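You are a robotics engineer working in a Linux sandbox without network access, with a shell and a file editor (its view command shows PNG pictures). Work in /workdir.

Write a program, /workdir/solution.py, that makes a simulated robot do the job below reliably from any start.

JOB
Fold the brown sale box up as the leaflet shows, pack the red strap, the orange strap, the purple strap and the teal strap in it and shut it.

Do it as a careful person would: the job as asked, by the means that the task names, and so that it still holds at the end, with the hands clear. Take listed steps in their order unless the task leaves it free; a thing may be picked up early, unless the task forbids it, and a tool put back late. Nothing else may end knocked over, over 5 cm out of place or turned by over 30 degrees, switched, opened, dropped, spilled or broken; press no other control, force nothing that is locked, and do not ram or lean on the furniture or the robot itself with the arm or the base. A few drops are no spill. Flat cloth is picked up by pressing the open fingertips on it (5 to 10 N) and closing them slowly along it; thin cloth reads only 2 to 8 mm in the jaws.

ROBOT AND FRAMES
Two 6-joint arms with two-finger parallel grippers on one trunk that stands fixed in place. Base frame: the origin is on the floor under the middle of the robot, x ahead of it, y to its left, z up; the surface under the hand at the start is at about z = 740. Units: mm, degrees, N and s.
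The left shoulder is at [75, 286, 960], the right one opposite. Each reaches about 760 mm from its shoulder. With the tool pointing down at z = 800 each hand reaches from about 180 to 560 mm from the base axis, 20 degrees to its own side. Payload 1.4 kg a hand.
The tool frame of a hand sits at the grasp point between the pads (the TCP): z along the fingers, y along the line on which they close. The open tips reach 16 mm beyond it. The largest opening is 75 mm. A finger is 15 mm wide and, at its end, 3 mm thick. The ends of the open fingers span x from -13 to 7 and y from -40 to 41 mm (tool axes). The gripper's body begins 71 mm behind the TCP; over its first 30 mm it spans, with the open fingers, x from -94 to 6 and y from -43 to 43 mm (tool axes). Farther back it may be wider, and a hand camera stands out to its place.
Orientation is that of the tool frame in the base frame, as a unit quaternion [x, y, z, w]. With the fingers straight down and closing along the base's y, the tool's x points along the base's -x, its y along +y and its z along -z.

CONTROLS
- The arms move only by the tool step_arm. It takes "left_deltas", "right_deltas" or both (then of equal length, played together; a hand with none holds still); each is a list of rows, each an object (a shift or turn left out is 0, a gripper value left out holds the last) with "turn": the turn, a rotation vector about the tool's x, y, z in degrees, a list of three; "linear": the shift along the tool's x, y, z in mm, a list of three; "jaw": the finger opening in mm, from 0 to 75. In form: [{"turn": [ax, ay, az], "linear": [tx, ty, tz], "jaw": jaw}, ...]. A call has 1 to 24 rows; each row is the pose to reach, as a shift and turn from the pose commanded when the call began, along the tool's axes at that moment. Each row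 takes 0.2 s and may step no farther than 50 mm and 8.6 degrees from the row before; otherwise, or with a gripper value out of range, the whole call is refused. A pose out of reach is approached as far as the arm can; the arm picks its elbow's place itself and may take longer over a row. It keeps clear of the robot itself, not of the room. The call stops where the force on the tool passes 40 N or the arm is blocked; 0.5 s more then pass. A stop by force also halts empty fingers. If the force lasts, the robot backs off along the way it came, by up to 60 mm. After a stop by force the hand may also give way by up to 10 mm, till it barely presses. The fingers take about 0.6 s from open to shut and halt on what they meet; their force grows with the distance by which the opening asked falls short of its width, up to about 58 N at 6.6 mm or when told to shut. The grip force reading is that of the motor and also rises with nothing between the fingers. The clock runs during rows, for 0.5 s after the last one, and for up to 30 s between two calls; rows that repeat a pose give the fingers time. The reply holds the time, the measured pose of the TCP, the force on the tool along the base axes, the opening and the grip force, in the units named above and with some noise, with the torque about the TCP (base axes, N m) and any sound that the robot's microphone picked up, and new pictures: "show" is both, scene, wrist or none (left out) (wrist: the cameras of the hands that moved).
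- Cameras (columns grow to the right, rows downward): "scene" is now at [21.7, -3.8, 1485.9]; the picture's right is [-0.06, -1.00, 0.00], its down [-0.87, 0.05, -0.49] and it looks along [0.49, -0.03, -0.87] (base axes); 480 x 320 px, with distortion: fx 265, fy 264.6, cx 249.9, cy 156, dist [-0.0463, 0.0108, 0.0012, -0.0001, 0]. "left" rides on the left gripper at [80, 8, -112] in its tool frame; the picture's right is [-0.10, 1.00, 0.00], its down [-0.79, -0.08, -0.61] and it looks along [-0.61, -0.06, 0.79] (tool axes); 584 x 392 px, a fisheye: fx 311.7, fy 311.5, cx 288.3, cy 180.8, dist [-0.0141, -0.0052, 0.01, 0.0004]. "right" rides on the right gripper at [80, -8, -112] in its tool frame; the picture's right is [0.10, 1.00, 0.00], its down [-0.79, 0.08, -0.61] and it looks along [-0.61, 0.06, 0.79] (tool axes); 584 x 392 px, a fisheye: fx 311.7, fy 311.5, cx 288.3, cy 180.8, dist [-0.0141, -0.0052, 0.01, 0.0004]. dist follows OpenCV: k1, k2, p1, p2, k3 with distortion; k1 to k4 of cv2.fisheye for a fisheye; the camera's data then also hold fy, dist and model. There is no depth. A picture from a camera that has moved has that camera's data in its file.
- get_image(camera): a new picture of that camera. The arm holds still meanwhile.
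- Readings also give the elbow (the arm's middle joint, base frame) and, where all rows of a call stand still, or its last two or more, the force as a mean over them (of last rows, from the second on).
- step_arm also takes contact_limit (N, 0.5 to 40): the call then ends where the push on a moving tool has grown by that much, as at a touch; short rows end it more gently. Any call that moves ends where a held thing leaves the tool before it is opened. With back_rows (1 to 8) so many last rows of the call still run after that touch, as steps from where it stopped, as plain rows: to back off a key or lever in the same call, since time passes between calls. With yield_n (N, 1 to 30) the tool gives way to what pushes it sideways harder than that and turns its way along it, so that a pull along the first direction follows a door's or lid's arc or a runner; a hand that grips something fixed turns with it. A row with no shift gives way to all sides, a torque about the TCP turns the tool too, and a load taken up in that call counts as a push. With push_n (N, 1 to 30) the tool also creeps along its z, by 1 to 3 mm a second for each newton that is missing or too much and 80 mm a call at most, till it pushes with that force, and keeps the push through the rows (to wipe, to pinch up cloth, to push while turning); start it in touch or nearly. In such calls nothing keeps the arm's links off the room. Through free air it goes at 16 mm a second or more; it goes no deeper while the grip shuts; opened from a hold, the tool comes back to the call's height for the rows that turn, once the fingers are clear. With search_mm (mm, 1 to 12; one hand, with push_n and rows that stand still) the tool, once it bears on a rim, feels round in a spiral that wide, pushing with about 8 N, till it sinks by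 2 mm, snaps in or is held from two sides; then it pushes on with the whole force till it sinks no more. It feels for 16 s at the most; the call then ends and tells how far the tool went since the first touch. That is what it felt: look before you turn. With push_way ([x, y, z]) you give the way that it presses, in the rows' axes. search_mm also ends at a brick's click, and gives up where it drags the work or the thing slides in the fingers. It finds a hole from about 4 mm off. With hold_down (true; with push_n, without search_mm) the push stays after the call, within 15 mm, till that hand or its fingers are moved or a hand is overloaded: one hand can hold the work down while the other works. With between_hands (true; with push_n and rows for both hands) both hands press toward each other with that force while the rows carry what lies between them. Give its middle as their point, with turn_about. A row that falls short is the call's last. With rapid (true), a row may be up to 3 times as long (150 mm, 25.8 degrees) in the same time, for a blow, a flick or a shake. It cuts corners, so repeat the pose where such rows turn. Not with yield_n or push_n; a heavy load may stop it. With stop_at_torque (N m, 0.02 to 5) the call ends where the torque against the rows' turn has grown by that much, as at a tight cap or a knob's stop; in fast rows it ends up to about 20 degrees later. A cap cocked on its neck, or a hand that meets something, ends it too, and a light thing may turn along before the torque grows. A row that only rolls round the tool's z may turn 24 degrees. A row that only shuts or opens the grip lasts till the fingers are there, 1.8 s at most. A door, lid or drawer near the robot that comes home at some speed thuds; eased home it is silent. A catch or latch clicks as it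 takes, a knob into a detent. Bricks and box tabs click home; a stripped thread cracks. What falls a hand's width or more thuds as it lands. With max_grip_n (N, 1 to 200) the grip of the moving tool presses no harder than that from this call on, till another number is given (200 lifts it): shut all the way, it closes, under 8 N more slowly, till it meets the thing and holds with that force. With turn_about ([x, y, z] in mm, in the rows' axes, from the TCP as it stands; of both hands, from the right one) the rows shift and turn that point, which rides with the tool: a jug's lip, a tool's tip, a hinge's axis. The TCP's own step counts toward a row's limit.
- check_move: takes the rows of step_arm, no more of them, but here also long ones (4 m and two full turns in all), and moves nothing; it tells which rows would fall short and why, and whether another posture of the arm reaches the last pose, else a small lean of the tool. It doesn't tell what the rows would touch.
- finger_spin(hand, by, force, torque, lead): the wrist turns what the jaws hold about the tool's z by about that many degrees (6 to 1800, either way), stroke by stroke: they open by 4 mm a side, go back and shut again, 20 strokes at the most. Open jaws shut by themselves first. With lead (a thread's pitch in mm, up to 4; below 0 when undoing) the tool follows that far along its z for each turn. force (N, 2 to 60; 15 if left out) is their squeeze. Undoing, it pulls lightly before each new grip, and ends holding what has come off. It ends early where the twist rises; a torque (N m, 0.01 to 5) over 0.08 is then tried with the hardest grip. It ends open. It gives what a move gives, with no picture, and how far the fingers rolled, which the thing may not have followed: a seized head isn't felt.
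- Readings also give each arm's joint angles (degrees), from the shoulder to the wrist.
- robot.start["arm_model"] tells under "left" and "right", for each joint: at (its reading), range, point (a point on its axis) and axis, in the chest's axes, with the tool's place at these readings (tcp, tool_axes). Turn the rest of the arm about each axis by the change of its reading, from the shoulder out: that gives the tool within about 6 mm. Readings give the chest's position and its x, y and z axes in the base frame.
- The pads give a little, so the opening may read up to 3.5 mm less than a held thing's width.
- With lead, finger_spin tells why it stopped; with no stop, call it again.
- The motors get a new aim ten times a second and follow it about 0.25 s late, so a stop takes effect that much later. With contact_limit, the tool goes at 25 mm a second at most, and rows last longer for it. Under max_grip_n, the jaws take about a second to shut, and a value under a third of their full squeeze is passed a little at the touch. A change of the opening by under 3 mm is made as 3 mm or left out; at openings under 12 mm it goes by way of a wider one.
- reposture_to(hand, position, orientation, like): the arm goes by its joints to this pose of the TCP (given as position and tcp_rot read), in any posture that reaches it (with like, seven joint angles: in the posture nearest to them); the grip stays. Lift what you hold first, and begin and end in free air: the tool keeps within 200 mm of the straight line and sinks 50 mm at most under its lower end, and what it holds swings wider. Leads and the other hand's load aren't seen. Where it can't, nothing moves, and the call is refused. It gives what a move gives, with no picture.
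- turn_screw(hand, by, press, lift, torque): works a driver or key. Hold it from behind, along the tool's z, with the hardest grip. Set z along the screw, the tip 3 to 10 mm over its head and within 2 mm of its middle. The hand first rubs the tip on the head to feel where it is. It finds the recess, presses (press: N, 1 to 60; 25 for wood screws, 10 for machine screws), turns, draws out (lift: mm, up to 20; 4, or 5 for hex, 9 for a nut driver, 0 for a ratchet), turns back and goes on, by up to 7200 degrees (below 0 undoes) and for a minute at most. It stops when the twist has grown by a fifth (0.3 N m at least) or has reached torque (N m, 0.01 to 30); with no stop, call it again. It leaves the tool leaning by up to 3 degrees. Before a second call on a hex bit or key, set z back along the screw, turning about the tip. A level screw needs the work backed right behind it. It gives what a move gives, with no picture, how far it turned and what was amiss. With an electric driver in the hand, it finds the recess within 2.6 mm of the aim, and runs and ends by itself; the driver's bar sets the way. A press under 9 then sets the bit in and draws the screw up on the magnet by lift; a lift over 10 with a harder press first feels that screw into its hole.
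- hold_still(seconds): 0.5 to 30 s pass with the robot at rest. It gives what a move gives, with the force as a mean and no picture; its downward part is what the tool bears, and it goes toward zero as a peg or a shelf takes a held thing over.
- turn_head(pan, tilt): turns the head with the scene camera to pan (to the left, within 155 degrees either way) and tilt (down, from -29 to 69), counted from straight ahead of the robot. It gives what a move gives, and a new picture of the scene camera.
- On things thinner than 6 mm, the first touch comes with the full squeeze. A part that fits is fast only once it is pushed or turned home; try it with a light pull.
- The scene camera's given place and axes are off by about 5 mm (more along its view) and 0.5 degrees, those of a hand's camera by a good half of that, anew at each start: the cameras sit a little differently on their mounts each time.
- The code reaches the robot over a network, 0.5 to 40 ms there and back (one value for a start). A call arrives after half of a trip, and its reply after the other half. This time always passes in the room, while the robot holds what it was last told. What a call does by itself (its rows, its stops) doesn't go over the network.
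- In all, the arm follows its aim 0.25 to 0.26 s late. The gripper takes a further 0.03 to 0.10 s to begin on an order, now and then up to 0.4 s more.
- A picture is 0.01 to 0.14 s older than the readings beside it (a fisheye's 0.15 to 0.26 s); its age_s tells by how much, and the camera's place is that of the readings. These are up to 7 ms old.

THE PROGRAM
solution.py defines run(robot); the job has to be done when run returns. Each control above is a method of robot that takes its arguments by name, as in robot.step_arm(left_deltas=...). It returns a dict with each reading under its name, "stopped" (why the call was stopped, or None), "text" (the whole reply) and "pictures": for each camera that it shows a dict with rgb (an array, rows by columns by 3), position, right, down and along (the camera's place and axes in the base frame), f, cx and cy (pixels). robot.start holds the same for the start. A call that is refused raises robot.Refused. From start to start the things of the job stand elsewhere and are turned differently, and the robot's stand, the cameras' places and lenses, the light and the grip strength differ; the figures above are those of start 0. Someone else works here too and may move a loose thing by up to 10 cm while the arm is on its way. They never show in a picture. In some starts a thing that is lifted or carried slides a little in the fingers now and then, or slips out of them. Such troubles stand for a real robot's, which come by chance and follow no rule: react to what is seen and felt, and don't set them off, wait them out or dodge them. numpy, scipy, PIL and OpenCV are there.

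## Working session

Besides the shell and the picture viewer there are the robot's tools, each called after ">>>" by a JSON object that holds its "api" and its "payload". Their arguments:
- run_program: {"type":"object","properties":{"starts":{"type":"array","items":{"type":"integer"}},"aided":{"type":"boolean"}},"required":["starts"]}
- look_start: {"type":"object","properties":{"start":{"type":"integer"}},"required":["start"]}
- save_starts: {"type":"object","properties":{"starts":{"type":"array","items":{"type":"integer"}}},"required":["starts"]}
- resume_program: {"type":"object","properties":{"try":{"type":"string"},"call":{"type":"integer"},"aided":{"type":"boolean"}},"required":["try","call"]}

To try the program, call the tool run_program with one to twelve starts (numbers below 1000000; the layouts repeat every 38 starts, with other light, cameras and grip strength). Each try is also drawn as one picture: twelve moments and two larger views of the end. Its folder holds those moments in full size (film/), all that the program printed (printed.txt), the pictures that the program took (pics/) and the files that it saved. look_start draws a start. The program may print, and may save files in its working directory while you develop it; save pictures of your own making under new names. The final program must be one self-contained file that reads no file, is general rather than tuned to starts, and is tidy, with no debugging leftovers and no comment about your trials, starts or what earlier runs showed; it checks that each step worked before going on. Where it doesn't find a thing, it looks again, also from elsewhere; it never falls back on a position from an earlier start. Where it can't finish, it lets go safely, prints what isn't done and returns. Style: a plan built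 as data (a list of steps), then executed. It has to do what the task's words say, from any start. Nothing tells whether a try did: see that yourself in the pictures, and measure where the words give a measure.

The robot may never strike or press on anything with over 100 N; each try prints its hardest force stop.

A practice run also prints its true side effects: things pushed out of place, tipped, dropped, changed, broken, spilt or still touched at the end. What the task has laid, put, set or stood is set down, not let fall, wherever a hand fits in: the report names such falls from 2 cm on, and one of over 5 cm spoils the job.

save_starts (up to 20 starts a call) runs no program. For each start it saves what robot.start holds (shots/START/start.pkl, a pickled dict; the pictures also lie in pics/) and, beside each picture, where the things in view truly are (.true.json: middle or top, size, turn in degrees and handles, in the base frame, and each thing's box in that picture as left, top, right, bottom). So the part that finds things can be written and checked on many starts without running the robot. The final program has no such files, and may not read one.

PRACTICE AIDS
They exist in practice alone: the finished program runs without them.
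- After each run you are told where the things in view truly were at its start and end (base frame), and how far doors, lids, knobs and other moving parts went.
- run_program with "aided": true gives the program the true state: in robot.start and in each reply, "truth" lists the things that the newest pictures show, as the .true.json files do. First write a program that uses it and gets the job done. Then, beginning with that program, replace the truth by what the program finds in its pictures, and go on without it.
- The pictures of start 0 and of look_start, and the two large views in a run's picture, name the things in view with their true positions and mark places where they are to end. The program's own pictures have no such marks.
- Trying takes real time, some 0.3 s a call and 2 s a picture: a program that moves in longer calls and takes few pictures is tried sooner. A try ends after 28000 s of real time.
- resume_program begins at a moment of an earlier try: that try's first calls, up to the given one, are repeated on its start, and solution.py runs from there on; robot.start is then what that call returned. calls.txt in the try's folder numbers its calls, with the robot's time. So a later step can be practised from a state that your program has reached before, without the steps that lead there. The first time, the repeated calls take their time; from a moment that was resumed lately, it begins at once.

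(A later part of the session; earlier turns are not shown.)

View /workdir/v/o.png

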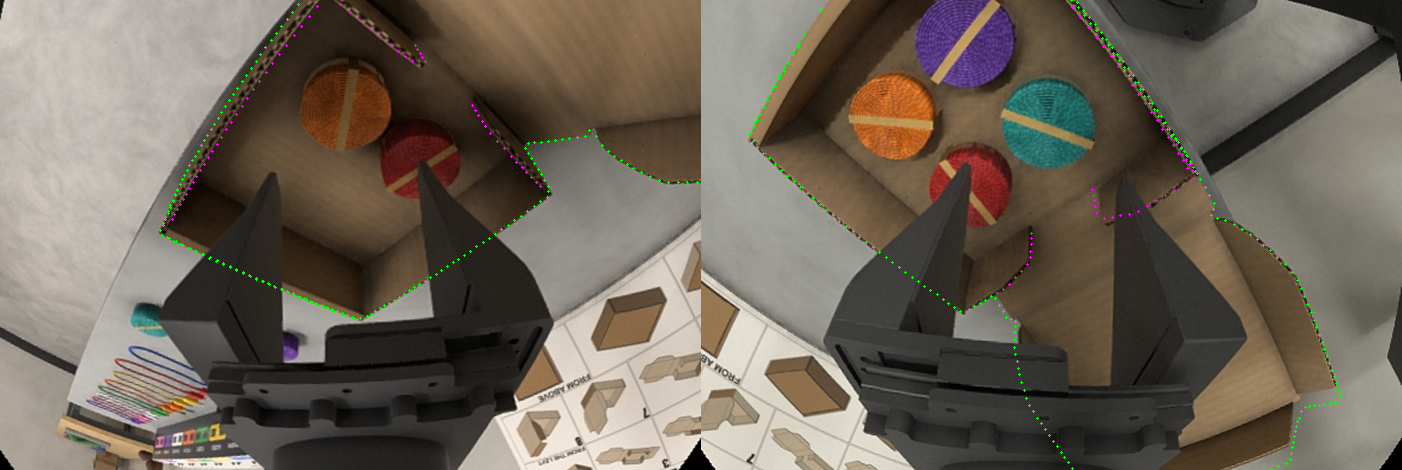

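```bash
cd /workdir && wc -l src/*.py && cat src/h_ops.py | sed -n 1,420p
```

```text
  104 src/a_math.py
   43 src/b_kin.py
   80 src/c_model.py
  109 src/d_view.py
  244 src/e_world.py
  188 src/f_hand.py
  124 src/g_job.py
  689 src/h_ops.py
   54 src/i_plan.py
   89 src/x_dev.py
 1724 total


# Rectangles in the box frame: the flat blank, and where the fingers need the table round it.
BLANK = [((-SIDE_EDGE, -INNER), (SIDE_EDGE, 290)), ((-SIDE, -INNER_EDGE), (SIDE, FLAP_EDGE))]
FINGER_ROOM = [((-25, -260), (45, 0)), ((-25, 0), (25, FLAP_EDGE + 30)), ((-150, 200), (150, 250)), ((-155, -55), (155, -5))]
WALL_ROOM, REACH = 110, 695


def distances(spot):
    return np.linalg.norm(GRID[..., :2] - spot[:2], axis=2)


def from_areas(box, areas, points):
    """How far points on the table are from the nearest of these rectangles."""
    local = apply(inv(box) @ TABLE, points)[..., :2]
    return np.min([np.linalg.norm(local - np.clip(local, low, high), axis=-1) for low, high in areas], 0)


def find_everything(job):
    """Finds the box, the table's edge and the straps, and has each hand learn its errors by the box."""
    world = job.world
    job.robot.turn_head(pan=0, tilt=60)
    overview = job.survey()
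    for hand, side in ((job.left, 1), (job.right, -1)):
        centre = (apply(inv(TABLE) @ world.box(), (0, 75 + 110 * side * world.mirror, 0)) + (360, 110 * side, 0)) / 2
        views = []
        for shift, R in (((-30, 20 * side, 140), tool(0)), ((-20, -20 * side, 100), tool(-80 * side, -60 * side, 15)),
                         ((0, 0, 100), tool(40 * side, -30 * side, 20))):
            job.alone(hand).travel(Aim(centre + shift, R, 75), TABLE)
            views.append(hand.view())
        world.calibrate_mount(views)
        if sum(world.update(view) for view in views) < 2:
            raise Trouble(f'the {hand.name} hand does not see the box where the head saw it')
    straps = np.min([distances(job.strap(colour)) for colour in STRAPS], 0)
    job.edge, job.end, job.bare = world.bare_table(overview, (straps < 55) | (from_areas(world.box(), BLANK, GRID) < 20))
    job.work = vec(np.clip(job.edge + 85, 397, 420), min(-90 * world.mirror, job.end - 475 - 75 * world.mirror), 0)


def strap_aim(spot, body, tilt, jaw, up=0, speed=200):
    """The fingers round a strap that lies at this spot, or so much above it."""
    R = tool(body, body, tilt)
    return Aim(spot + (12 + up) * Z + 6 * R[:, 2] + (lowest_corner(R) - 1) * R[:, 0], R, jaw, speed=speed)


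def strap_path(spot, body, tilt):
    return [strap_aim(spot, body, tilt, 75, up) for up in (65, 0)]


def reach_for(hand, spot, tilts):
    """The place, heading and tilt at which the fingers take a strap.  They hold a far one by its near part."""
    out, body = hand.from_shoulder(spot, TABLE) * (1, 1, 0), hand.outward(spot, TABLE)
    spot = spot - unit(out) * max(0, np.linalg.norm(out) - REACH)
    return spot, body, hand.choose(tilts, lambda tilt: strap_path(spot, body, tilt), TABLE)


def sight(job, hand, colour, tilts):
    """Brings the hand over a strap, or short of it if the tool leans much; returns its place as the hand sees it."""
    for _ in range(4):
        spot = job.strap(colour)
        place, body, tilt = reach_for(hand, spot, tilts)
        job.alone(hand).travel(strap_aim(place - max(0, 2 * tilt - 60) * heading(body), body, tilt, 75, 65), TABLE)
        view = hand.view()
        job.world.age(hand.name, hand.q)
        seen, _ = job.world.find_strap(view, colour, close=True), job.straps.pop(colour)
        if seen is not None:
            job.straps[colour] = seen
            if np.linalg.norm(seen - spot) < 25:
                return seen
    raise Trouble(f'the {colour} strap is not where it was')


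def pick(job, hand, colour, tilts, *goal, within=None):
    """Takes a strap by its rim, with the tool leaning outward by the first of the tilts that also suits the goal."""
    tilts = [tilt for tilt in tilts if hand.room(strap_path(*goal, tilt), within) > 0] or tilts
    spot, body, tilt = reach_for(hand, sight(job, hand, colour, tilts), tilts)
    up = max(0, (tilt - 40) / 2)
    hand.go(strap_aim(spot, body, tilt, 75, 24), within=TABLE)
    hand.settle(2)
    del job.straps[colour]
    hand.go(strap_aim(spot, body, tilt, 75, up, 60), strap_aim(spot, body, tilt, 0, up), within=TABLE, rest=7, max_grip_n=20)
    hand.go(strap_aim(spot, body, tilt, 0, 15, speed=80), within=TABLE, rest=1)
    hand.carries = (colour, tilt, spot)
    check_grip(hand)


def check_grip(hand):
    if not 1.5 * STRAP_RADIUS < hand.width < 2.3 * STRAP_RADIUS:
        colour, hand.carries = hand.carries[0], None
        raise Trouble(f'the {colour} strap is not in the fingers')


def carry(hand, spot, body, within=None):
    hand.travel(strap_aim(spot, body, hand.carries[1], 0, 62), within)
    check_grip(hand)


def set_down(hand, spot, body, within=None):
    """Lowers the strap that the hand carries onto the spot, and lets go of it there."""
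    tilt = hand.carries[1]
    hand.go(strap_aim(spot, body, tilt, 0, 28, speed=120), within=within)
    hand.settle(2)
    check_grip(hand)
    hand.go(strap_aim(spot, body, tilt, 0, speed=60), within=within, rest=2)
    hand.carries, jaw = None, hand.width + 11
    hand.go(strap_aim(spot, body, tilt, jaw), within=within)
    hand.go(strap_aim(spot, body, tilt, jaw, 20, speed=80), strap_aim(spot, body, tilt, jaw, 65), within=within)


def clearance(job, points):
    """How far points on the table are from all that the blank sweeps on its way to the work place,
    and from where the fingers need room there."""
    world = job.world
    swept = [from_areas(world.box(x), BLANK, points) for x in np.linspace(world.x[:3], job.work, 8)]
    return np.min(swept + [from_areas(world.box(job.work), FINGER_ROOM, points)], 0)


def free_spot(job, hand, colour):
    """Bare table near a strap, within easy reach, clear of the work and the other straps, with room
    for the gripper's body beyond it."""
    others = np.min([distances(job.strap(other)) for other in STRAPS if other != colour], 0)
    beyond = np.roll(job.bare, -int(70 / CELL), 0)
    cost = distances(job.strap(colour)) + 20 * sum(np.maximum(0, short) for short in (
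        60 - clearance(job, GRID), 90 - others, 50 - job.bare, 55 - beyond, job.edge + 60 - GRID[..., 0],
        np.abs(GRID[..., 1]) - 420, GRID[..., 1] + WALL_ROOM + 10 - job.end,
        np.abs(distances(hand.chain.points[0]) - 370) - 120))
    return GRID[np.unravel_index(cost.argmin(), cost.shape)]


def make_handy(job, colour, clear=-1):
    """Moves a strap aside if it lies far off, by the wall or by what stands on the right, or not so clear of the work."""
    for _ in range(4):
        put_back(job)
        spot = job.strap(colour)
        hand, cramped = job.nearest(spot), not -NARROW < spot[1] < job.end - WALL_ROOM
        if not cramped and clearance(job, spot) > clear and hand.room(strap_path(spot, hand.outward(spot, TABLE), 16), TABLE) > 5:
            return
        target = free_spot(job, hand, colour)
        if np.linalg.norm(target - spot) < 15:
            return
        tilts = (39, 32, 46, 50, 24, 16, 8, 0) if cramped else (0, 8, 16, 24, 32, 39, 46, 50)
        pick(job, hand, colour, tilts, target, hand.outward(target, TABLE), within=TABLE)
        carry(hand, target, hand.outward(target, TABLE), TABLE)
        set_down(hand, target, hand.outward(target, TABLE), TABLE)
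        seen = job.world.find_strap(hand.view(), colour, close=True)
        if seen is None:
            raise Trouble(f'the {colour} strap is not where it was put')
        job.straps[colour] = seen


def make_room(job):
    for colour in STRAPS:
        make_handy(job, colour, STRAP_RADIUS + 15)


def put_back(job):
    """Sets a strap that is still in a hand down where it was taken from."""
    for hand in job.hands:
        if hand.carries:
            spot = hand.carries[2]
            carry(hand, spot, hand.outward(spot, TABLE), TABLE)
            set_down(hand, spot, hand.outward(spot, TABLE), TABLE)


def is_square(job, shift, turn):
    off = job.world.x[:3] - job.work
    return np.linalg.norm(off[:2]) < shift and abs(np.degrees(off[2])) < turn


def square_up(job):
    """Slides the box to where both arms reach all round it, with a fingertip of each hand pressed on it."""
    world = job.world
    for _ in range(5):
        if is_square(job, 11, 3):
            return
        on_table = lambda p, x=None: apply(inv(TABLE) @ world.box(x), p)
        on_lid = [(x, y, CARD) for y in (255, 225, 195) for x in (0, 40)]
        places = {job.hand(FRONT_END): (0, -30, CARD),
                  job.hand(LID_END): next((p for p in on_lid if on_table(p)[0] > job.edge + 35), on_lid[-1])}
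        tools = {}
        for hand, place in places.items():
            ends = [on_table(place), on_table(place, job.work)]
            body = hand.outward(np.mean(ends, 0), TABLE)
            tools[hand] = hand.choose([tool(body, body, tilt) for tilt in (0, 8, 16, 24, 32, 40)],
                                      lambda R: [Aim(p + up * Z, R, 0) for p in ends for up in (0, 70)], TABLE)
            hand.travel(Aim(ends[0] + 70 * Z, tools[hand], 0), TABLE)
            job.look(hand)
        steps = np.abs((job.work - world.x[:3]) * (1, 1, 200)).sum() / 12
        slip = np.clip(.3 * (job.work - world.x[:3]), (-10, -10, -.08), (10, 10, .08))
        poses = np.linspace(world.x[:3], job.work + slip, 3 + int(steps))
        paths = {hand: np.array([on_table(place, x) for x in poses]) for hand, place in places.items()}
        tip = lambda hand, k, up=0, **options: Aim(paths[hand][k] + up * Z, tools[hand], 0, **options)
        together = lambda aims, rest: play({hand: hand.rows(aims(hand), TABLE, rest) for hand in paths})
        together(lambda hand: [tip(hand, 0, 8, speed=100)], 3)
        together(lambda hand: [tip(hand, 0, speed=30), tip(hand, 0, push=-10 * Z)], 2)
        together(lambda hand: [tip(hand, k + 1, push=5 * unit(way) - 10 * Z)
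                               for k, way in enumerate(np.diff(paths[hand], axis=0))], 2)
        together(lambda hand: [tip(hand, -1), tip(hand, -1, 70, speed=120)], 3)
        world.x[world.BOX] = job.work
        world.loosen(12, 4)
        for hand in places:
            job.look(hand)
    raise Trouble('the box does not slide into place')


class Bender:
    """Bends a panel up with one hand.  One fingertip pins the card down inside the crease, while the
    other takes the panel by its edge.  The tool rolls about the pin to raise that other finger."""
    PRESS, GRIP = 27, 11

    def __init__(self, hand, name, along, body, roll, held=False):
        _, crease, self.way, _ = PANELS[name]
        self.hand, self.name, self.upright, self.roll, self.held = hand, name, tool(body), roll, held
        self.crease = vec(*crease, 0) + along * np.abs(np.cross(self.way, Z))
        self.length = max((vec(*corner) - crease) @ self.way[:2] for part in family(name) for corner in PANELS[part][3])
        self.finger = -int(np.sign(self.upright[:, 1] @ self.way))
        self.stand(0)

    def stand(self, rest):
        """Puts the pin as far in as the open jaws span, with the panel resting at this angle."""
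        self.inside = min(70.5 - self.length * cos(rest) - 2 * (rest > 20), 54)
        self.pin, self.radius = self.crease - self.inside * self.way + CARD * Z, min(self.inside - 14, .72 * self.length)

    def rolled(self, roll):
        return rot(np.cross(self.way, Z), roll) @ self.upright

    def above(self, height, roll=0, out=0, speed=200):
        return Aim(self.pin + height * Z + out * self.way, self.rolled(roll), 75, self.finger, speed=speed)

    def watching(self, steep=False):
        """A low panel's angle shows best from beyond its edge, a steep one's from inside."""
        outs = (self.inside - 80,) if steep else (55, 35, 0, -20)
        return self.hand.choose([self.above(70, out=out) for out in outs], lambda aim: [aim])

    def pinned(self, roll, jaw, share=1., inward=0, **options):
        return Aim(self.pin, self.rolled(roll), jaw, self.finger, -share * self.PRESS * Z - inward * self.way, **options)

    def on_face(self, angle):
        """A place on the outside of the panel, when that stands at this angle."""
        return self.crease + CARD / 2 * Z + rot(np.cross(self.way, Z), angle) @ (self.radius * self.way - CARD / 2 * Z)

    def outer(self, angle, roll, jaw, up=0, **options):
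        return Aim(self.on_face(angle) + up * Z, self.rolled(roll), jaw, -self.finger, **options)

    def pin_at(self):
        return self.hand.tip(self.pinned(0, self.hand.width))

    def span(self, roll, angle):
        """The opening at which the outer finger holds the panel at this angle."""
        if angle < 90 + roll:
            return self.inside * cos(roll) + self.length * cos(angle - roll) + 1.4 * (sin(angle - roll) - sin(roll))
        return (self.inside * sin(angle) + 1.4 * (1 + cos(angle))) / sin(angle - roll)

    def come_down(self, rest):
        """Straddles the panel and presses the pin down; a flat panel needs the outer finger on the table."""
        self.stand(rest)
        hand, top, out = self.hand, self.length * sin(rest), 6 * (rest > 25)
        roll = np.interp(rest, (10, 14, 20), (-4.3, -1, 0))
        hand.go(self.above(top + 9, roll, out, 80))
        hand.settle(1, 3)
        if out:
            hand.go(self.above(top - 15, roll, out, 80), rest=0)
        if rest > 8:
            hand.go(self.above(6, roll, 0, 80))
            hand.settle()
        hand.go(self.above(0, roll, 0, 30), self.pinned(roll, 75, .85), self.pinned(roll, 75), rest=1)
        if not -13 < self.pin_at()[2] - CARD < 6:
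            raise Trouble('the fingertip does not bear on the card')
        return roll

    def pry(self, rest, most):
        """Lifts a low panel by the friction on its edge; returns the roll and the angle that it ends at."""
        hand, first, flat = self.hand, self.come_down(rest), rest < 13
        span = self.inside + self.length * cos(rest) - 2
        if flat:
            hand.go(*[self.pinned(roll, 40, span=span, speed=10) for roll in (first, first + 1, 1)], max_grip_n=7)
        else:
            hand.go(self.pinned(first, span - 8, span=span), max_grip_n=self.GRIP)
        if rest < 30:
            self.inside, self.pin[:2] = hand.width + 1.5 - self.length * cos(rest), self.pin_at()[:2]
        angle = lambda roll: roll + asin(sin(rest) + (2 * flat + self.inside * sin(roll)) / self.length)
        reach = hand.choose(range(self.roll, 20, -4), lambda roll: [self.pinned(roll, 45)])
        last = max([roll for roll in range(reach + 1) if angle(roll) <= most], default=0)
        rolls = [roll for roll in (2, 4, 7, *range(10, self.roll, 5)) if roll < last] + [last]
        spans = [min(hand.width, self.span(roll, angle(roll)) - 2) for roll in rolls]
        hand.go(*[self.pinned(roll, spans[-1] - 8, inward=3, span=span, speed=30 if roll < 16 else 50)
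                  for roll, span in zip(rolls, spans)], rest=1, max_grip_n=self.GRIP)
        return last, angle(last)

    def close_over(self, roll, most):
        """Shuts the jaws on a panel that stands steep enough to slide on the finger; returns its angle."""
        reached = min(90 + roll + asin((self.inside * cos(roll) - 7) / self.length), most)
        span = self.span(roll, reached)
        spans = np.linspace(self.hand.width, span, max(2, int((self.hand.width - span) / 3.1) + 1))[1:]
        self.hand.go(*[self.pinned(roll, span) for span in spans], rest=4, max_grip_n=30)
        return reached

    def release(self, roll):
        self.hand.go(*[self.pinned(roll, jaw) for jaw in np.linspace(self.hand.width + 4, 75, 4)],
                     self.pinned(0, 75, .5), self.above(65, 8, speed=120), self.watching(), rest=2)

    def lay_over(self, rest, most, force):
        """Sweeps a steep panel over with the outer fingertip on its face, and presses it down with that tip."""
        self.come_down(rest)
        reaches = [self.on_face(angle) - self.pin for angle in (100, 112, 124, 136, 146, 154)]
        path = [(asin(v[2] / np.linalg.norm(v)), np.linalg.norm(v)) for v in reaches]
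        path = [*np.linspace((0, 75), path[0], 6)[1:-1], *path]
        self.hand.go(*[self.pinned(roll, jaw, .9, speed=70) for roll, jaw in path], rest=2, max_grip_n=25)
        roll, jaw = path[-1]
        self.hand.go(*[self.outer(angle, roll, jaw, push=-push * Z)
                       for angle, roll, push in np.linspace((154, roll, 16), (most, 3, force), 6)[1:]], rest=8, max_grip_n=60)
        self.hand.go(self.outer(142, 3, jaw, speed=60), self.outer(120, 3, (jaw + 75) / 2, speed=100),
                     *[self.outer(angle, 3, 75, up, speed=100) for angle, up in ((95, 0), (65, 0), (65, 40))],
                     self.watching(steep=True), rest=2)

    def push_over(self, rest, most, force):
        """Does the same with shut fingers and no pin, where the other hand holds the box."""
        self.radius = .76 * self.length
        face = lambda angle, out, up: self.on_face(angle) + (2.6 * sin(angle) + out) * self.way + up * Z
        R = self.hand.choose([self.rolled(roll) for roll in (0, 5, 10)], lambda R: [Aim(face(rest, 20, 40), R, 0)])
        shut = lambda angle, out=0, up=0, **options: Aim(face(angle, out, up), R, 0, **options)
        self.hand.go(shut(rest, 20, 40), rest=2)
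        self.hand.go(shut(rest, 20, speed=100), rest=1, max_grip_n=30)
        self.hand.go(*[shut(angle, push=-inward * self.way, speed=70) for angle, inward in np.linspace((rest, 0), (138, 2), 7)],
                     shut(most - 4, push=-4 * self.way - 3 * Z), rest=2)
        self.hand.go(*[shut(most, push=-4.5 * self.way - share * force * Z) for share in (.4, .6, .8, 1)], rest=8)
        self.hand.go(*[shut(angle, speed=100) for angle in (most - 8, 125, 105, 85)], shut(65, 8), shut(65, 8, 40),
                     self.watching(steep=True), rest=2)


def bend(job, bender, wanted, most, presses=0):
    """Bends a panel, by up to `most` degrees, till it rests at the wanted angle or more and has
    been pressed over so many times."""
    name, force = bender.name, 22 if bender.held else 16
    bender.hand.travel(bender.watching())
    job.doubt(name)
    for _ in range(12):
        job.look(bender.hand)
        rest = job.angle(name)
        if rest >= wanted and presses <= 0:
            return
        if not is_square(job, 35, 12):
            raise Trouble('the box has slid away')
        job.world.expect(name, rest + 25, 25)
        if rest < 55:
            roll, reached = bender.pry(rest, most)
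            if reached - roll > 68 and most > 120:
                reached = bender.close_over(roll, most)
            bender.release(roll)
            job.world.expect(name, max(rest, .5 * reached), 15)
        else:
            (bender.push_over if bender.held else bender.lay_over)(rest, most, force)
            force, presses = min(force + 4, 27), presses - 1
            job.world.expect(name, 85, 12)
            for ear in family(name)[1:]:
                job.world.expect(ear, -10, 8)
    raise Trouble(f'the {name} panel does not stay up')


def fold_side(job, name):
    bend(job, Bender(job.hold('by the lid'), name, -30, 90, roll=44, held=True), 86, 153, presses=2)


def crease_top(job):
    """Bends the top of the front wall, so that it gives first later on and a fingertip gets under the inner wall."""
    bend(job, Bender(job.alone(job.hand(FRONT_END)), 'top', -25, 0, roll=40), 12, 56)


def crease_on_lid(job, name, along, body, wanted, most):
    bend(job, Bender(job.alone(job.hand(LID_END)), name, along, body, roll=44), wanted, most)


def tuck_ear(job, side, end):
    """Turns an ear in: one finger swings it square, then the other takes it round against the side wall."""
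    mark = '+' if side > 0 else '-'
    name, most = ('back ear' if end == LID_END else 'front ear') + mark, 164
    hand = job.hold('by the front' if end == LID_END else 'by the lid')
    lean = max(0, 42 / np.tan(np.radians(job.world.angles()['side' + mark])))

    def aim(R, out, along, z, jaw, finger, speed):
        tip = vec(side * (SIDE + out), end * (EAR + along), z) - (6.5 - lowest_corner(R)) * R[:, 0]
        return Aim(tip, R, jaw, finger * side * int(np.sign(R[0, 1])), speed=speed)

    def swing(R, a, z=10, speed=70):
        out = np.interp(a, (0, 30), (lean, 0)) - 44 * sin(a) + 1.4 * cos(a)
        return aim(R, out, 44 * cos(a) + 1.4 * sin(a), z, 65, 1, speed)

    def squeeze(R, a, z=28, speed=70, along=None):
        wall = np.interp(a, (135, 155), (lean, 1))
        out = wall - 46 * sin(a) + np.interp(a, (45, 90, 135), (5.5, 2, -1.4))
        jaw = (wall + np.interp(a, (30, 80, 130, 150), (7, 16, 16, 1.5)) - out) / abs(R[0, 1])
        return aim(R, out, along or 46 * cos(a) + 1.4 * sin(a), z, jaw, -1, speed)

    R = hand.choose([tool(end * body, -end * 90, tilt) for tilt in (0, 10, 20, 30) for body in (85, 78, 71, 64)],
                    lambda R: [swing(R, -35, 70), swing(R, 95), squeeze(R, 20), squeeze(R, most), squeeze(R, 60, 70)])
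    hand.travel(swing(R, -30, 70, 200))
    job.doubt(name)
    for _ in range(4):
        job.look(hand)
        rest = job.angle(name)
        if rest >= 76:
            return
        job.world.expect(name, 65, 35)
        if rest < 35:
            first = min(rest, -15) - 14 - .7 * (90 - abs(bearing(-R[:, 0]))) * (side * end < 0)
            hand.go(swing(R, first, 70, 200), rest=2)
            hand.go(swing(R, first, 10, 100), *[swing(R, a) for a in np.linspace(first, 98, 12)[1:]], rest=1)
            hand.go(swing(R, 65, 15, 100), swing(R, 35, 25, 100), aim(R, -20, 66, 28, 65, 1, 150), rest=0)
        else:
            hand.go(squeeze(R, 20, 70, 200, 66), rest=2)
        hand.go(squeeze(R, 20, 28, 150, 66), *[squeeze(R, a) for a in np.linspace(20, most, 16)], rest=4, max_grip_n=25)
        hand.go(*[squeeze(R, a) for a in (145, 130, 110, 85, 65)], squeeze(R, 65, 70, 150))
        most = min(most + 8, 172)
        job.world.expect('side' + mark, 86, 4)
        for ear in family('side' + mark)[1:]:
            job.world.expect(ear, 80 if ear == name else job.world.angles()[ear], 20 if ear == name else 2)
    raise Trouble(f'the {name} does not stay in')


def nudge_panel(job, hand, name, place, way, past):
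    """Pushes an upright panel with shut fingers, till it is so far past this place; returns its angle."""
```

```bash
cd /workdir && cat src/f_hand.py src/g_job.py src/i_plan.py
```

```text
class Aim:
    """Where a fingertip is to be and how the tool is to stand, the opening, and the force with
    which the tip is to press.  finger: -1 or 1 for the tip on that side of the tool's y, 0 for
    the point between the tips.  span: the opening that the jaws will truly have, if it differs."""

    def __init__(self, tip, R, jaw, finger=0, push=(0, 0, 0), span=None, speed=200):
        self.tip, self.R, self.jaw, self.push, self.speed = vec(*tip), R, np.clip(jaw, 0, 75), vec(*push), speed
        self.point = vec(lowest_corner(R), finger * (self.jaw if span is None else span) / 2, 16)

    def pose(self, within):
        return within @ frame(self.R, self.tip - self.R @ self.point) @ handed(within)


def lowest_corner(R):
    """Tool x of the place on a fingertip's end that meets the table first."""
    return 1.2 - np.clip(35 * R[2, 0], -5.2, 5.2)


class Hand:
    """Moves one arm to true poses: its joint offsets, friction and softness are made up for.
    Aims are in the box frame unless another is named."""
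    LAG = np.radians([.22, .9, .55, .55, .48, .42])
    STIFF = vec(80, 80, 80, 10, 10, 10) * 1000

    def __init__(self, robot, world, name):
        self.robot, self.world, self.name, self.chain = robot, world, name, world.chain[name]
        self.other = self.post = self.carries = None
        self.clicks, self.jaw, self.in_step = 0, 75., False
        self.read(robot.start)
        self.forget()

    def read(self, reply):
        get = lambda key: reply[f'{self.name}_{key}']
        self.reading = frame(Rotation.from_quat(get('tcp_rot')).as_matrix(), get('position'))
        self.q = self.chain.solve(self.reading, np.radians(get('joint angles'))[Chain.JOINTS], np.full(6, -1.))[0]
        self.width, self.force = get('grip_width'), vec(*get('force'))

    def forget(self):
        """Gives up the goal: the arm is to stay where it is."""
        self.goal, self.sent, self.lag, self.load, self.push = self.q, self.q, np.zeros(6), np.zeros(6), np.zeros(3)

    def command_anew(self):
        """Rows count from the last command, which is unknown at the start and after a stop: this sets it."""
        T = self.chain.forward(self.sent)[0]
        try:
            self.read(self.robot.reposture_to(
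                hand=self.name, position=T[:3, 3].tolist(), like=np.insert(np.degrees(self.sent), 2, 0).tolist(),
                orientation=Rotation.from_matrix(T[:3, :3]).as_quat().tolist()))
            self.in_step = True
        except self.robot.Refused:
            pass

    def frame(self, within):
        return self.world.box() if within is None else within

    def tip(self, aim, within=None):
        """Where the point of the tool that this aim speaks of is now."""
        within = self.frame(within)
        return apply(inv(within) @ self.world.tool(self.name, self.q) @ handed(within), aim.point)

    def from_shoulder(self, place, within=None):
        return vec(*place) - apply(inv(self.frame(within)), self.chain.points[0])

    def outward(self, place, within=None):
        return bearing(self.from_shoulder(place, within))

    def room(self, aims, within=None):
        """Degrees that the joints have to spare at the worst of these aims."""
        q, least = None, np.inf
        for aim in aims:
            q, room = self.world.joints(self.name, aim.pose(self.frame(within)), q)
            least = min(least, room)
        return least

    def choose(self, options, aims_for, within=None):
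        """The first option whose aims the arm reaches with room to spare, else the best one."""
        rooms = []
        for option in options:
            rooms.append(self.room(aims_for(option), within))
            if rooms[-1] > 5:
                break
        if max(rooms) < -3:
            raise Trouble(f'the {self.name} hand does not reach that far')
        return options[int(np.argmax(rooms))]

    def rows(self, aims, within=None, rest=3, exact=True):
        """Joint commands and openings that lead through the aims and rest there for some rows.  The
        jaws answer sooner than the arm, so they get their orders a row later."""
        within, commands, jaws = self.frame(within), [], [self.jaw]
        goal, lag, load, push = self.goal, self.lag, self.load, self.push
        for aim in aims:
            start, end = self.world.tool(self.name, goal), aim.pose(within)
            point = apply(handed(within), aim.point)
            a, b, turn = apply(start, point), apply(end, point), gap(end, start)[3:]
            first, change, touches = push, within[:3, :3] @ aim.push - push, not push.any()
            count = int(np.ceil(max(1, np.linalg.norm(change) / (3.5 if touches else 8),
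                                    5 * np.linalg.norm(b - a) / aim.speed,
                                    np.degrees(np.linalg.norm(turn)) / min(7, aim.speed / 10))))
            for part in np.arange(1, count + 1) / count:
                R, push = expm(turn * part) @ start[:3, :3], first + change * part ** (1 + touches)
                T = frame(R, a + (b - a) * part - R @ point)
                q, room = self.world.joints(self.name, T, goal, 200 if exact else 40)
                if exact and room < -8:
                    raise Trouble(f'the {self.name} hand does not reach that far')
                q = np.clip(q, *(self.chain.limits + np.radians([1, -1])).T)
                bend = self.chain.forward(q)[1].T @ np.r_[push, np.cross(R @ point, push)] / self.STIFF
                goal, load, lag = q, bend, np.clip(lag + 3 * (q + bend - goal - load), -self.LAG, self.LAG)
                commands.append(goal + load + lag)
                jaws.append(aim.jaw)
        self.goal, self.lag, self.load, self.push, self.jaw, self.post = goal, lag, load, push, jaws[-1], None
        rest = max(rest, jaws[-1] != jaws[-2])
        return list(zip(commands + commands[-1:] * rest, jaws + jaws[-1:] * rest))

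    def go(self, *aims, within=None, rest=3, **options):
        play({self: self.rows(aims, within, rest)}, **options)

    def travel(self, aim, within=None, rest=3):
        """Up, over the box and down to the aim; the wrist turns the way round that its joints allow."""
        start, end = self.world.tool(self.name, self.goal), aim.pose(self.frame(within))
        a, b = (apply(inv(TABLE) @ T, (lowest_corner(T), 0, 16)) for T in (start, end))
        rows = self.rows([Aim(a, start[:3, :3], self.jaw)], TABLE, 0) if self.push.any() else []
        if np.linalg.norm(gap(end, start) * (1, 1, 0, 60, 60, 60)) > 45:
            line, marks = np.linspace(a, b, 7), apply(inv(TABLE) @ self.world.box(), self.world.marks()[0])
            near = np.linalg.norm(marks[:, None, :2] - line[:, :2], axis=2).min(1) < 110
            lift = lambda p: np.r_[p[:2], max(p[2], marks[near, 2].max(initial=40) + 30)]
            joints = np.linspace(self.goal, self.world.joints(self.name, end)[0], 7)
            turns = [self.world.tool(self.name, q)[:3, :3] for q in joints]
            ways = zip(np.linspace(lift(a), lift(b), 7), turns, [self.jaw] + 6 * [aim.jaw])
            rows += self.rows([Aim(*way) for way in ways], TABLE, 0, exact=False)
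        play({self: rows + self.rows([aim], within, rest)})

    def settle(self, good=1., tries=2):
        """Works off what friction has left of the way to the goal."""
        for _ in range(tries):
            J, short, lag = self.chain.forward(self.q)[1], self.goal - self.q, self.sent - self.q
            if np.linalg.norm(J[:3] @ short) < good:
                break
            way, matters = np.sign(short), np.abs(short) * np.linalg.norm(J[:3], axis=0) > .4
            self.lag = np.where(matters, way * np.maximum(way * lag, .8 * self.LAG), lag - short)
            play({self: [(self.goal + self.lag, self.jaw)] * 3})

    def wait(self, rows, **options):
        play({self: [(self.sent, self.jaw)] * rows}, **options)

    def view(self):
        return Picture(self.robot.get_image(camera=self.name)['pictures'][self.name], self)


def play(rows, **options):
    """Sends joint commands for one hand or both.  Card that slides out from between the fingers
    stops the rows, and so may a lagging arm; then they are taken up again."""
    first, lagged = next(iter(rows)), False
    while any(rows.values()):
        for hand in (first, first.other):
            if not hand.in_step:
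                hand.command_anew()
        deltas, sent, left = {}, {hand: hand.sent for hand in rows}, []
        while len(left) < 24 and any(rows.values()):
            whole = True
            for hand, commands in rows.items():
                q, jaw = commands[0] if commands else (sent[hand], hand.jaw)
                d = gap(hand.chain.forward(q)[0], hand.chain.forward(sent[hand])[0])
                parts = int(max(np.linalg.norm(d[:3]) / 48, np.degrees(np.linalg.norm(d[3:])) / 8.3)) + 1
                sent[hand], whole = sent[hand] + (q - sent[hand]) / parts, whole and parts == 1
                D = inv(hand.chain.forward(hand.sent)[0]) @ hand.chain.forward(sent[hand])[0]
                deltas.setdefault(hand.name + '_deltas', []).append(
                    dict(linear=D[:3, 3].tolist(), turn=np.degrees(logm(D[:3, :3])).tolist(), jaw=float(jaw)))
            left.append(rows)
            rows = {hand: commands[whole:] for hand, commands in rows.items()}
        reply = first.robot.step_arm(**deltas, **options)
        first.read(reply), first.other.read(reply)
        first.clicks += len(re.findall('click', ''.join(re.findall('heard.*', reply['text']))))
        for hand in rows:
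            hand.sent = sent[hand]
        stop = reply['stopped'] or next(iter(re.findall('.*out of reach.*', reply['text'])), None)
        if stop:
            first.in_step = first.other.in_step = False
            lags = 'blocked' in stop and not lagged and all(np.linalg.norm(hand.force) < 15 for hand in rows)
            row, lagged = re.search(r'row (\d+)', stop), lagged or lags
            if not (row and (lags or 'held thing left' in stop)):
                for hand in rows:
                    hand.forget()
                raise Trouble(stop)
            rows = left[min(int(row[1]), len(left)) - 1]
            for hand, commands in rows.items():
                hand.sent = commands[0][0] if commands else hand.sent


LID_END, FRONT_END = 1, -1
STRAPS = ('red', 'orange', 'purple', 'teal')

# Ways to hold the box down: the end whose hand does it, the place, the tool, the opening, the force.
HOLDS = {'by the front': (FRONT_END, (0, -121, CARD), tool(90, 90, 38), 75, 12),
         'by the lid': (LID_END, (0, 150, CARD), tool(-90, -90, 35), 75, 15),
         'from behind': (LID_END, (0, 28, CARD), tool(-90, -90, 40), 75, 20),
         'by the base': (FRONT_END, (0, -30, CARD), tool(90, 90, 25), 60, 18),
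         'by the rim': (FRONT_END, (0, -74, 51), tool(0, 90, 45), 0, 18)}


class Job:
    """The two hands and what they know of the table."""

    def __init__(self, robot):
        self.robot, self.world = robot, World(robot.start)
        self.left, self.right = self.hands = [Hand(robot, self.world, name) for name in HANDS]
        self.left.other, self.right.other = self.right, self.left
        self.found, self.seen, self.edge, self.end, self.bare, self.work = False, None, None, None, None, None
        self.straps, self.packed = {}, {}

    def hand(self, end):
        return self.left if end * self.world.mirror > 0 else self.right

    def aside(self, hand, x, y):
        side = 1 if hand is self.left else -1
        hand.travel(Aim((x, side * y, 240), tool(-side * 20), 0 if hand.carries else 75), TABLE)

    def park(self, hand):
        if hand.post != 'parked':
            self.aside(hand, 240, 340)
            hand.post = 'parked'

    def alone(self, hand):
        self.park(hand.other)
        return hand

    def hold(self, how):
        """Has one hand hold the box down; returns the other."""
        end, place, R, jaw, force = HOLDS[how]
        hand, place = self.hand(end), vec(*place)
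        if hand.post != how:
            self.alone(hand).travel(Aim(place + 70 * Z, R, jaw))
            self.look(hand)
            hand.go(Aim(place + 6 * Z, R, jaw, speed=100))
            hand.settle(1.5)
            press = Aim(place, R, jaw, push=-force * Z)
            hand.go(Aim(place, R, jaw, speed=30), press, rest=1)
            if not -13 < hand.tip(press)[2] - place[2] < 6:
                raise Trouble(f'the hand does not bear on the box {how}')
            hand.post = how
        return hand.other

    def views(self):
        """The table from the head, with the arms out of the way, and then from each hand."""
        for hand in self.hands:
            self.park(hand)
        yield Picture(self.robot.get_image(camera='scene')['pictures']['scene'])
        for hand in self.hands:
            for place in ((300, 340), (400, 280), (380, 100)):
                self.aside(hand, *place)
                yield hand.view()
            self.park(hand)

    def survey(self):
        """Finds the box, wherever it is now; returns the view that shows it."""
        for view in self.views():
            self.seen = view
            self.world.loosen()
            if self.found and self.world.update(view):
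                return view
            yaw = np.degrees(self.world.x[2])
            self.world.search_box(view, yaw + np.arange(-45, 46, 3) if self.found else np.arange(0, 360, 4))
            if self.world.update(view):
                self.found = True
                return view
        raise Trouble('the box is nowhere to be seen')

    def look(self, hand):
        """Checks the box and its creases in a picture from this hand."""
        view = self.seen = hand.view()
        for shift, turn in ((2, 1), (10, 4)):
            self.world.loosen(shift, turn)
            if self.world.update(view):
                return view
        raise Trouble('the box is not where it was')

    def angle(self, name):
        """The angle of a crease in the last view, also if that is far from what was expected."""
        if name in self.world.unsure():
            self.world.expect(name, 50, 35)
            self.world.update(self.seen)
        if name in self.world.unsure():
            raise Trouble(f'the {name} panel does not show')
        return self.world.angles()[name]

    def doubt(self, name):
        """Has the next picture measure a crease anew, if that has been bent before."""
        angle = self.world.angles()[name]
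        if angle > 12:
            self.world.expect(name, angle, 20)

    def strap(self, colour):
        """Where a strap was last seen; it is looked for if that is not known."""
        if colour not in self.straps:
            spots = (self.world.find_strap(view, colour) for view in self.views())
            spot = next((spot for spot in spots if spot is not None), None)
            if spot is None:
                raise Trouble(f'the {colour} strap is nowhere to be seen')
            self.straps[colour] = spot
        return self.straps[colour]

    def nearest(self, spot):
        return self.left if spot[1] > 0 else self.right

    def let_go(self):
        """Takes both hands off the box; a strap stays in its hand."""
        for hand in sorted(self.hands, key=lambda hand: hand.post in HOLDS):
            if not hand.carries and hand.jaw < hand.width + 3:
                hand.jaw = min(hand.width + 15, 75)
                hand.wait(3)
            self.park(hand)


Step = namedtuple('Step', 'text action arguments', defaults=[()])

PLAN = [
    Step('find the box and the straps', find_everything),
    Step('move the straps out of the way', make_room),
    Step('slide the blank within reach', square_up),
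    Step('fold the far side up', fold_side, ('side+',)),
    Step('fold the near side up', fold_side, ('side-',)),
    Step('crease the top of the front wall', crease_top),
    Step('turn the far back ear in', tuck_ear, (1, LID_END)),
    Step('turn the near back ear in', tuck_ear, (-1, LID_END)),
    Step('turn the far front ear in', tuck_ear, (1, FRONT_END)),
    Step('turn the near front ear in', tuck_ear, (-1, FRONT_END)),
    Step('set the near side upright', true_up, (-1,)),
    Step('set the far side upright', true_up, (1,)),
    Step('roll the front wall over the ears and lock it', roll_front),
    Step('crease the flap', crease_on_lid, ('flap', 0, 0, 85, 168)),
    Step('crease the far wing', crease_on_lid, ('wing+', 225, -90, 87, 168)),
    Step('crease the near wing', crease_on_lid, ('wing-', 225, -90, 38, 92)),
    Step('fold the back wall up', raise_back),
    *[Step(f'pack the {colour} strap', pack, (colour,)) for colour in STRAPS],
    Step('shut the lid', shut)]
TRIES = 4


def carry_out(job, step):
    """Does a step, which checks itself; after trouble the hands let go and the box is found anew."""
    for attempt in range(TRIES):
        try:
            if attempt:
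                job.let_go()
                job.survey()
                if step.action not in (find_everything, make_room, square_up, raise_back, pack, shut) \
                        and not is_square(job, 25, 8):
                    make_room(job)
                    square_up(job)
            step.action(job, *step.arguments)
            return True
        except (Trouble, job.robot.Refused) as trouble:
            print(f'Trouble in "{step.text}": {trouble}')
    return False


def run(robot):
    job = Job(robot)
    done = next((k for k, step in enumerate(PLAN) if not carry_out(job, step)), len(PLAN))
    for finish in (put_back, Job.let_go):
        try:
            finish(job)
        except (Trouble, robot.Refused) as trouble:
            print(f'Trouble in letting go: {trouble}')
    print('Not done: ' + '; '.join(step.text for step in PLAN[done:]) if PLAN[done:] else 'The box is packed and shut.')
```

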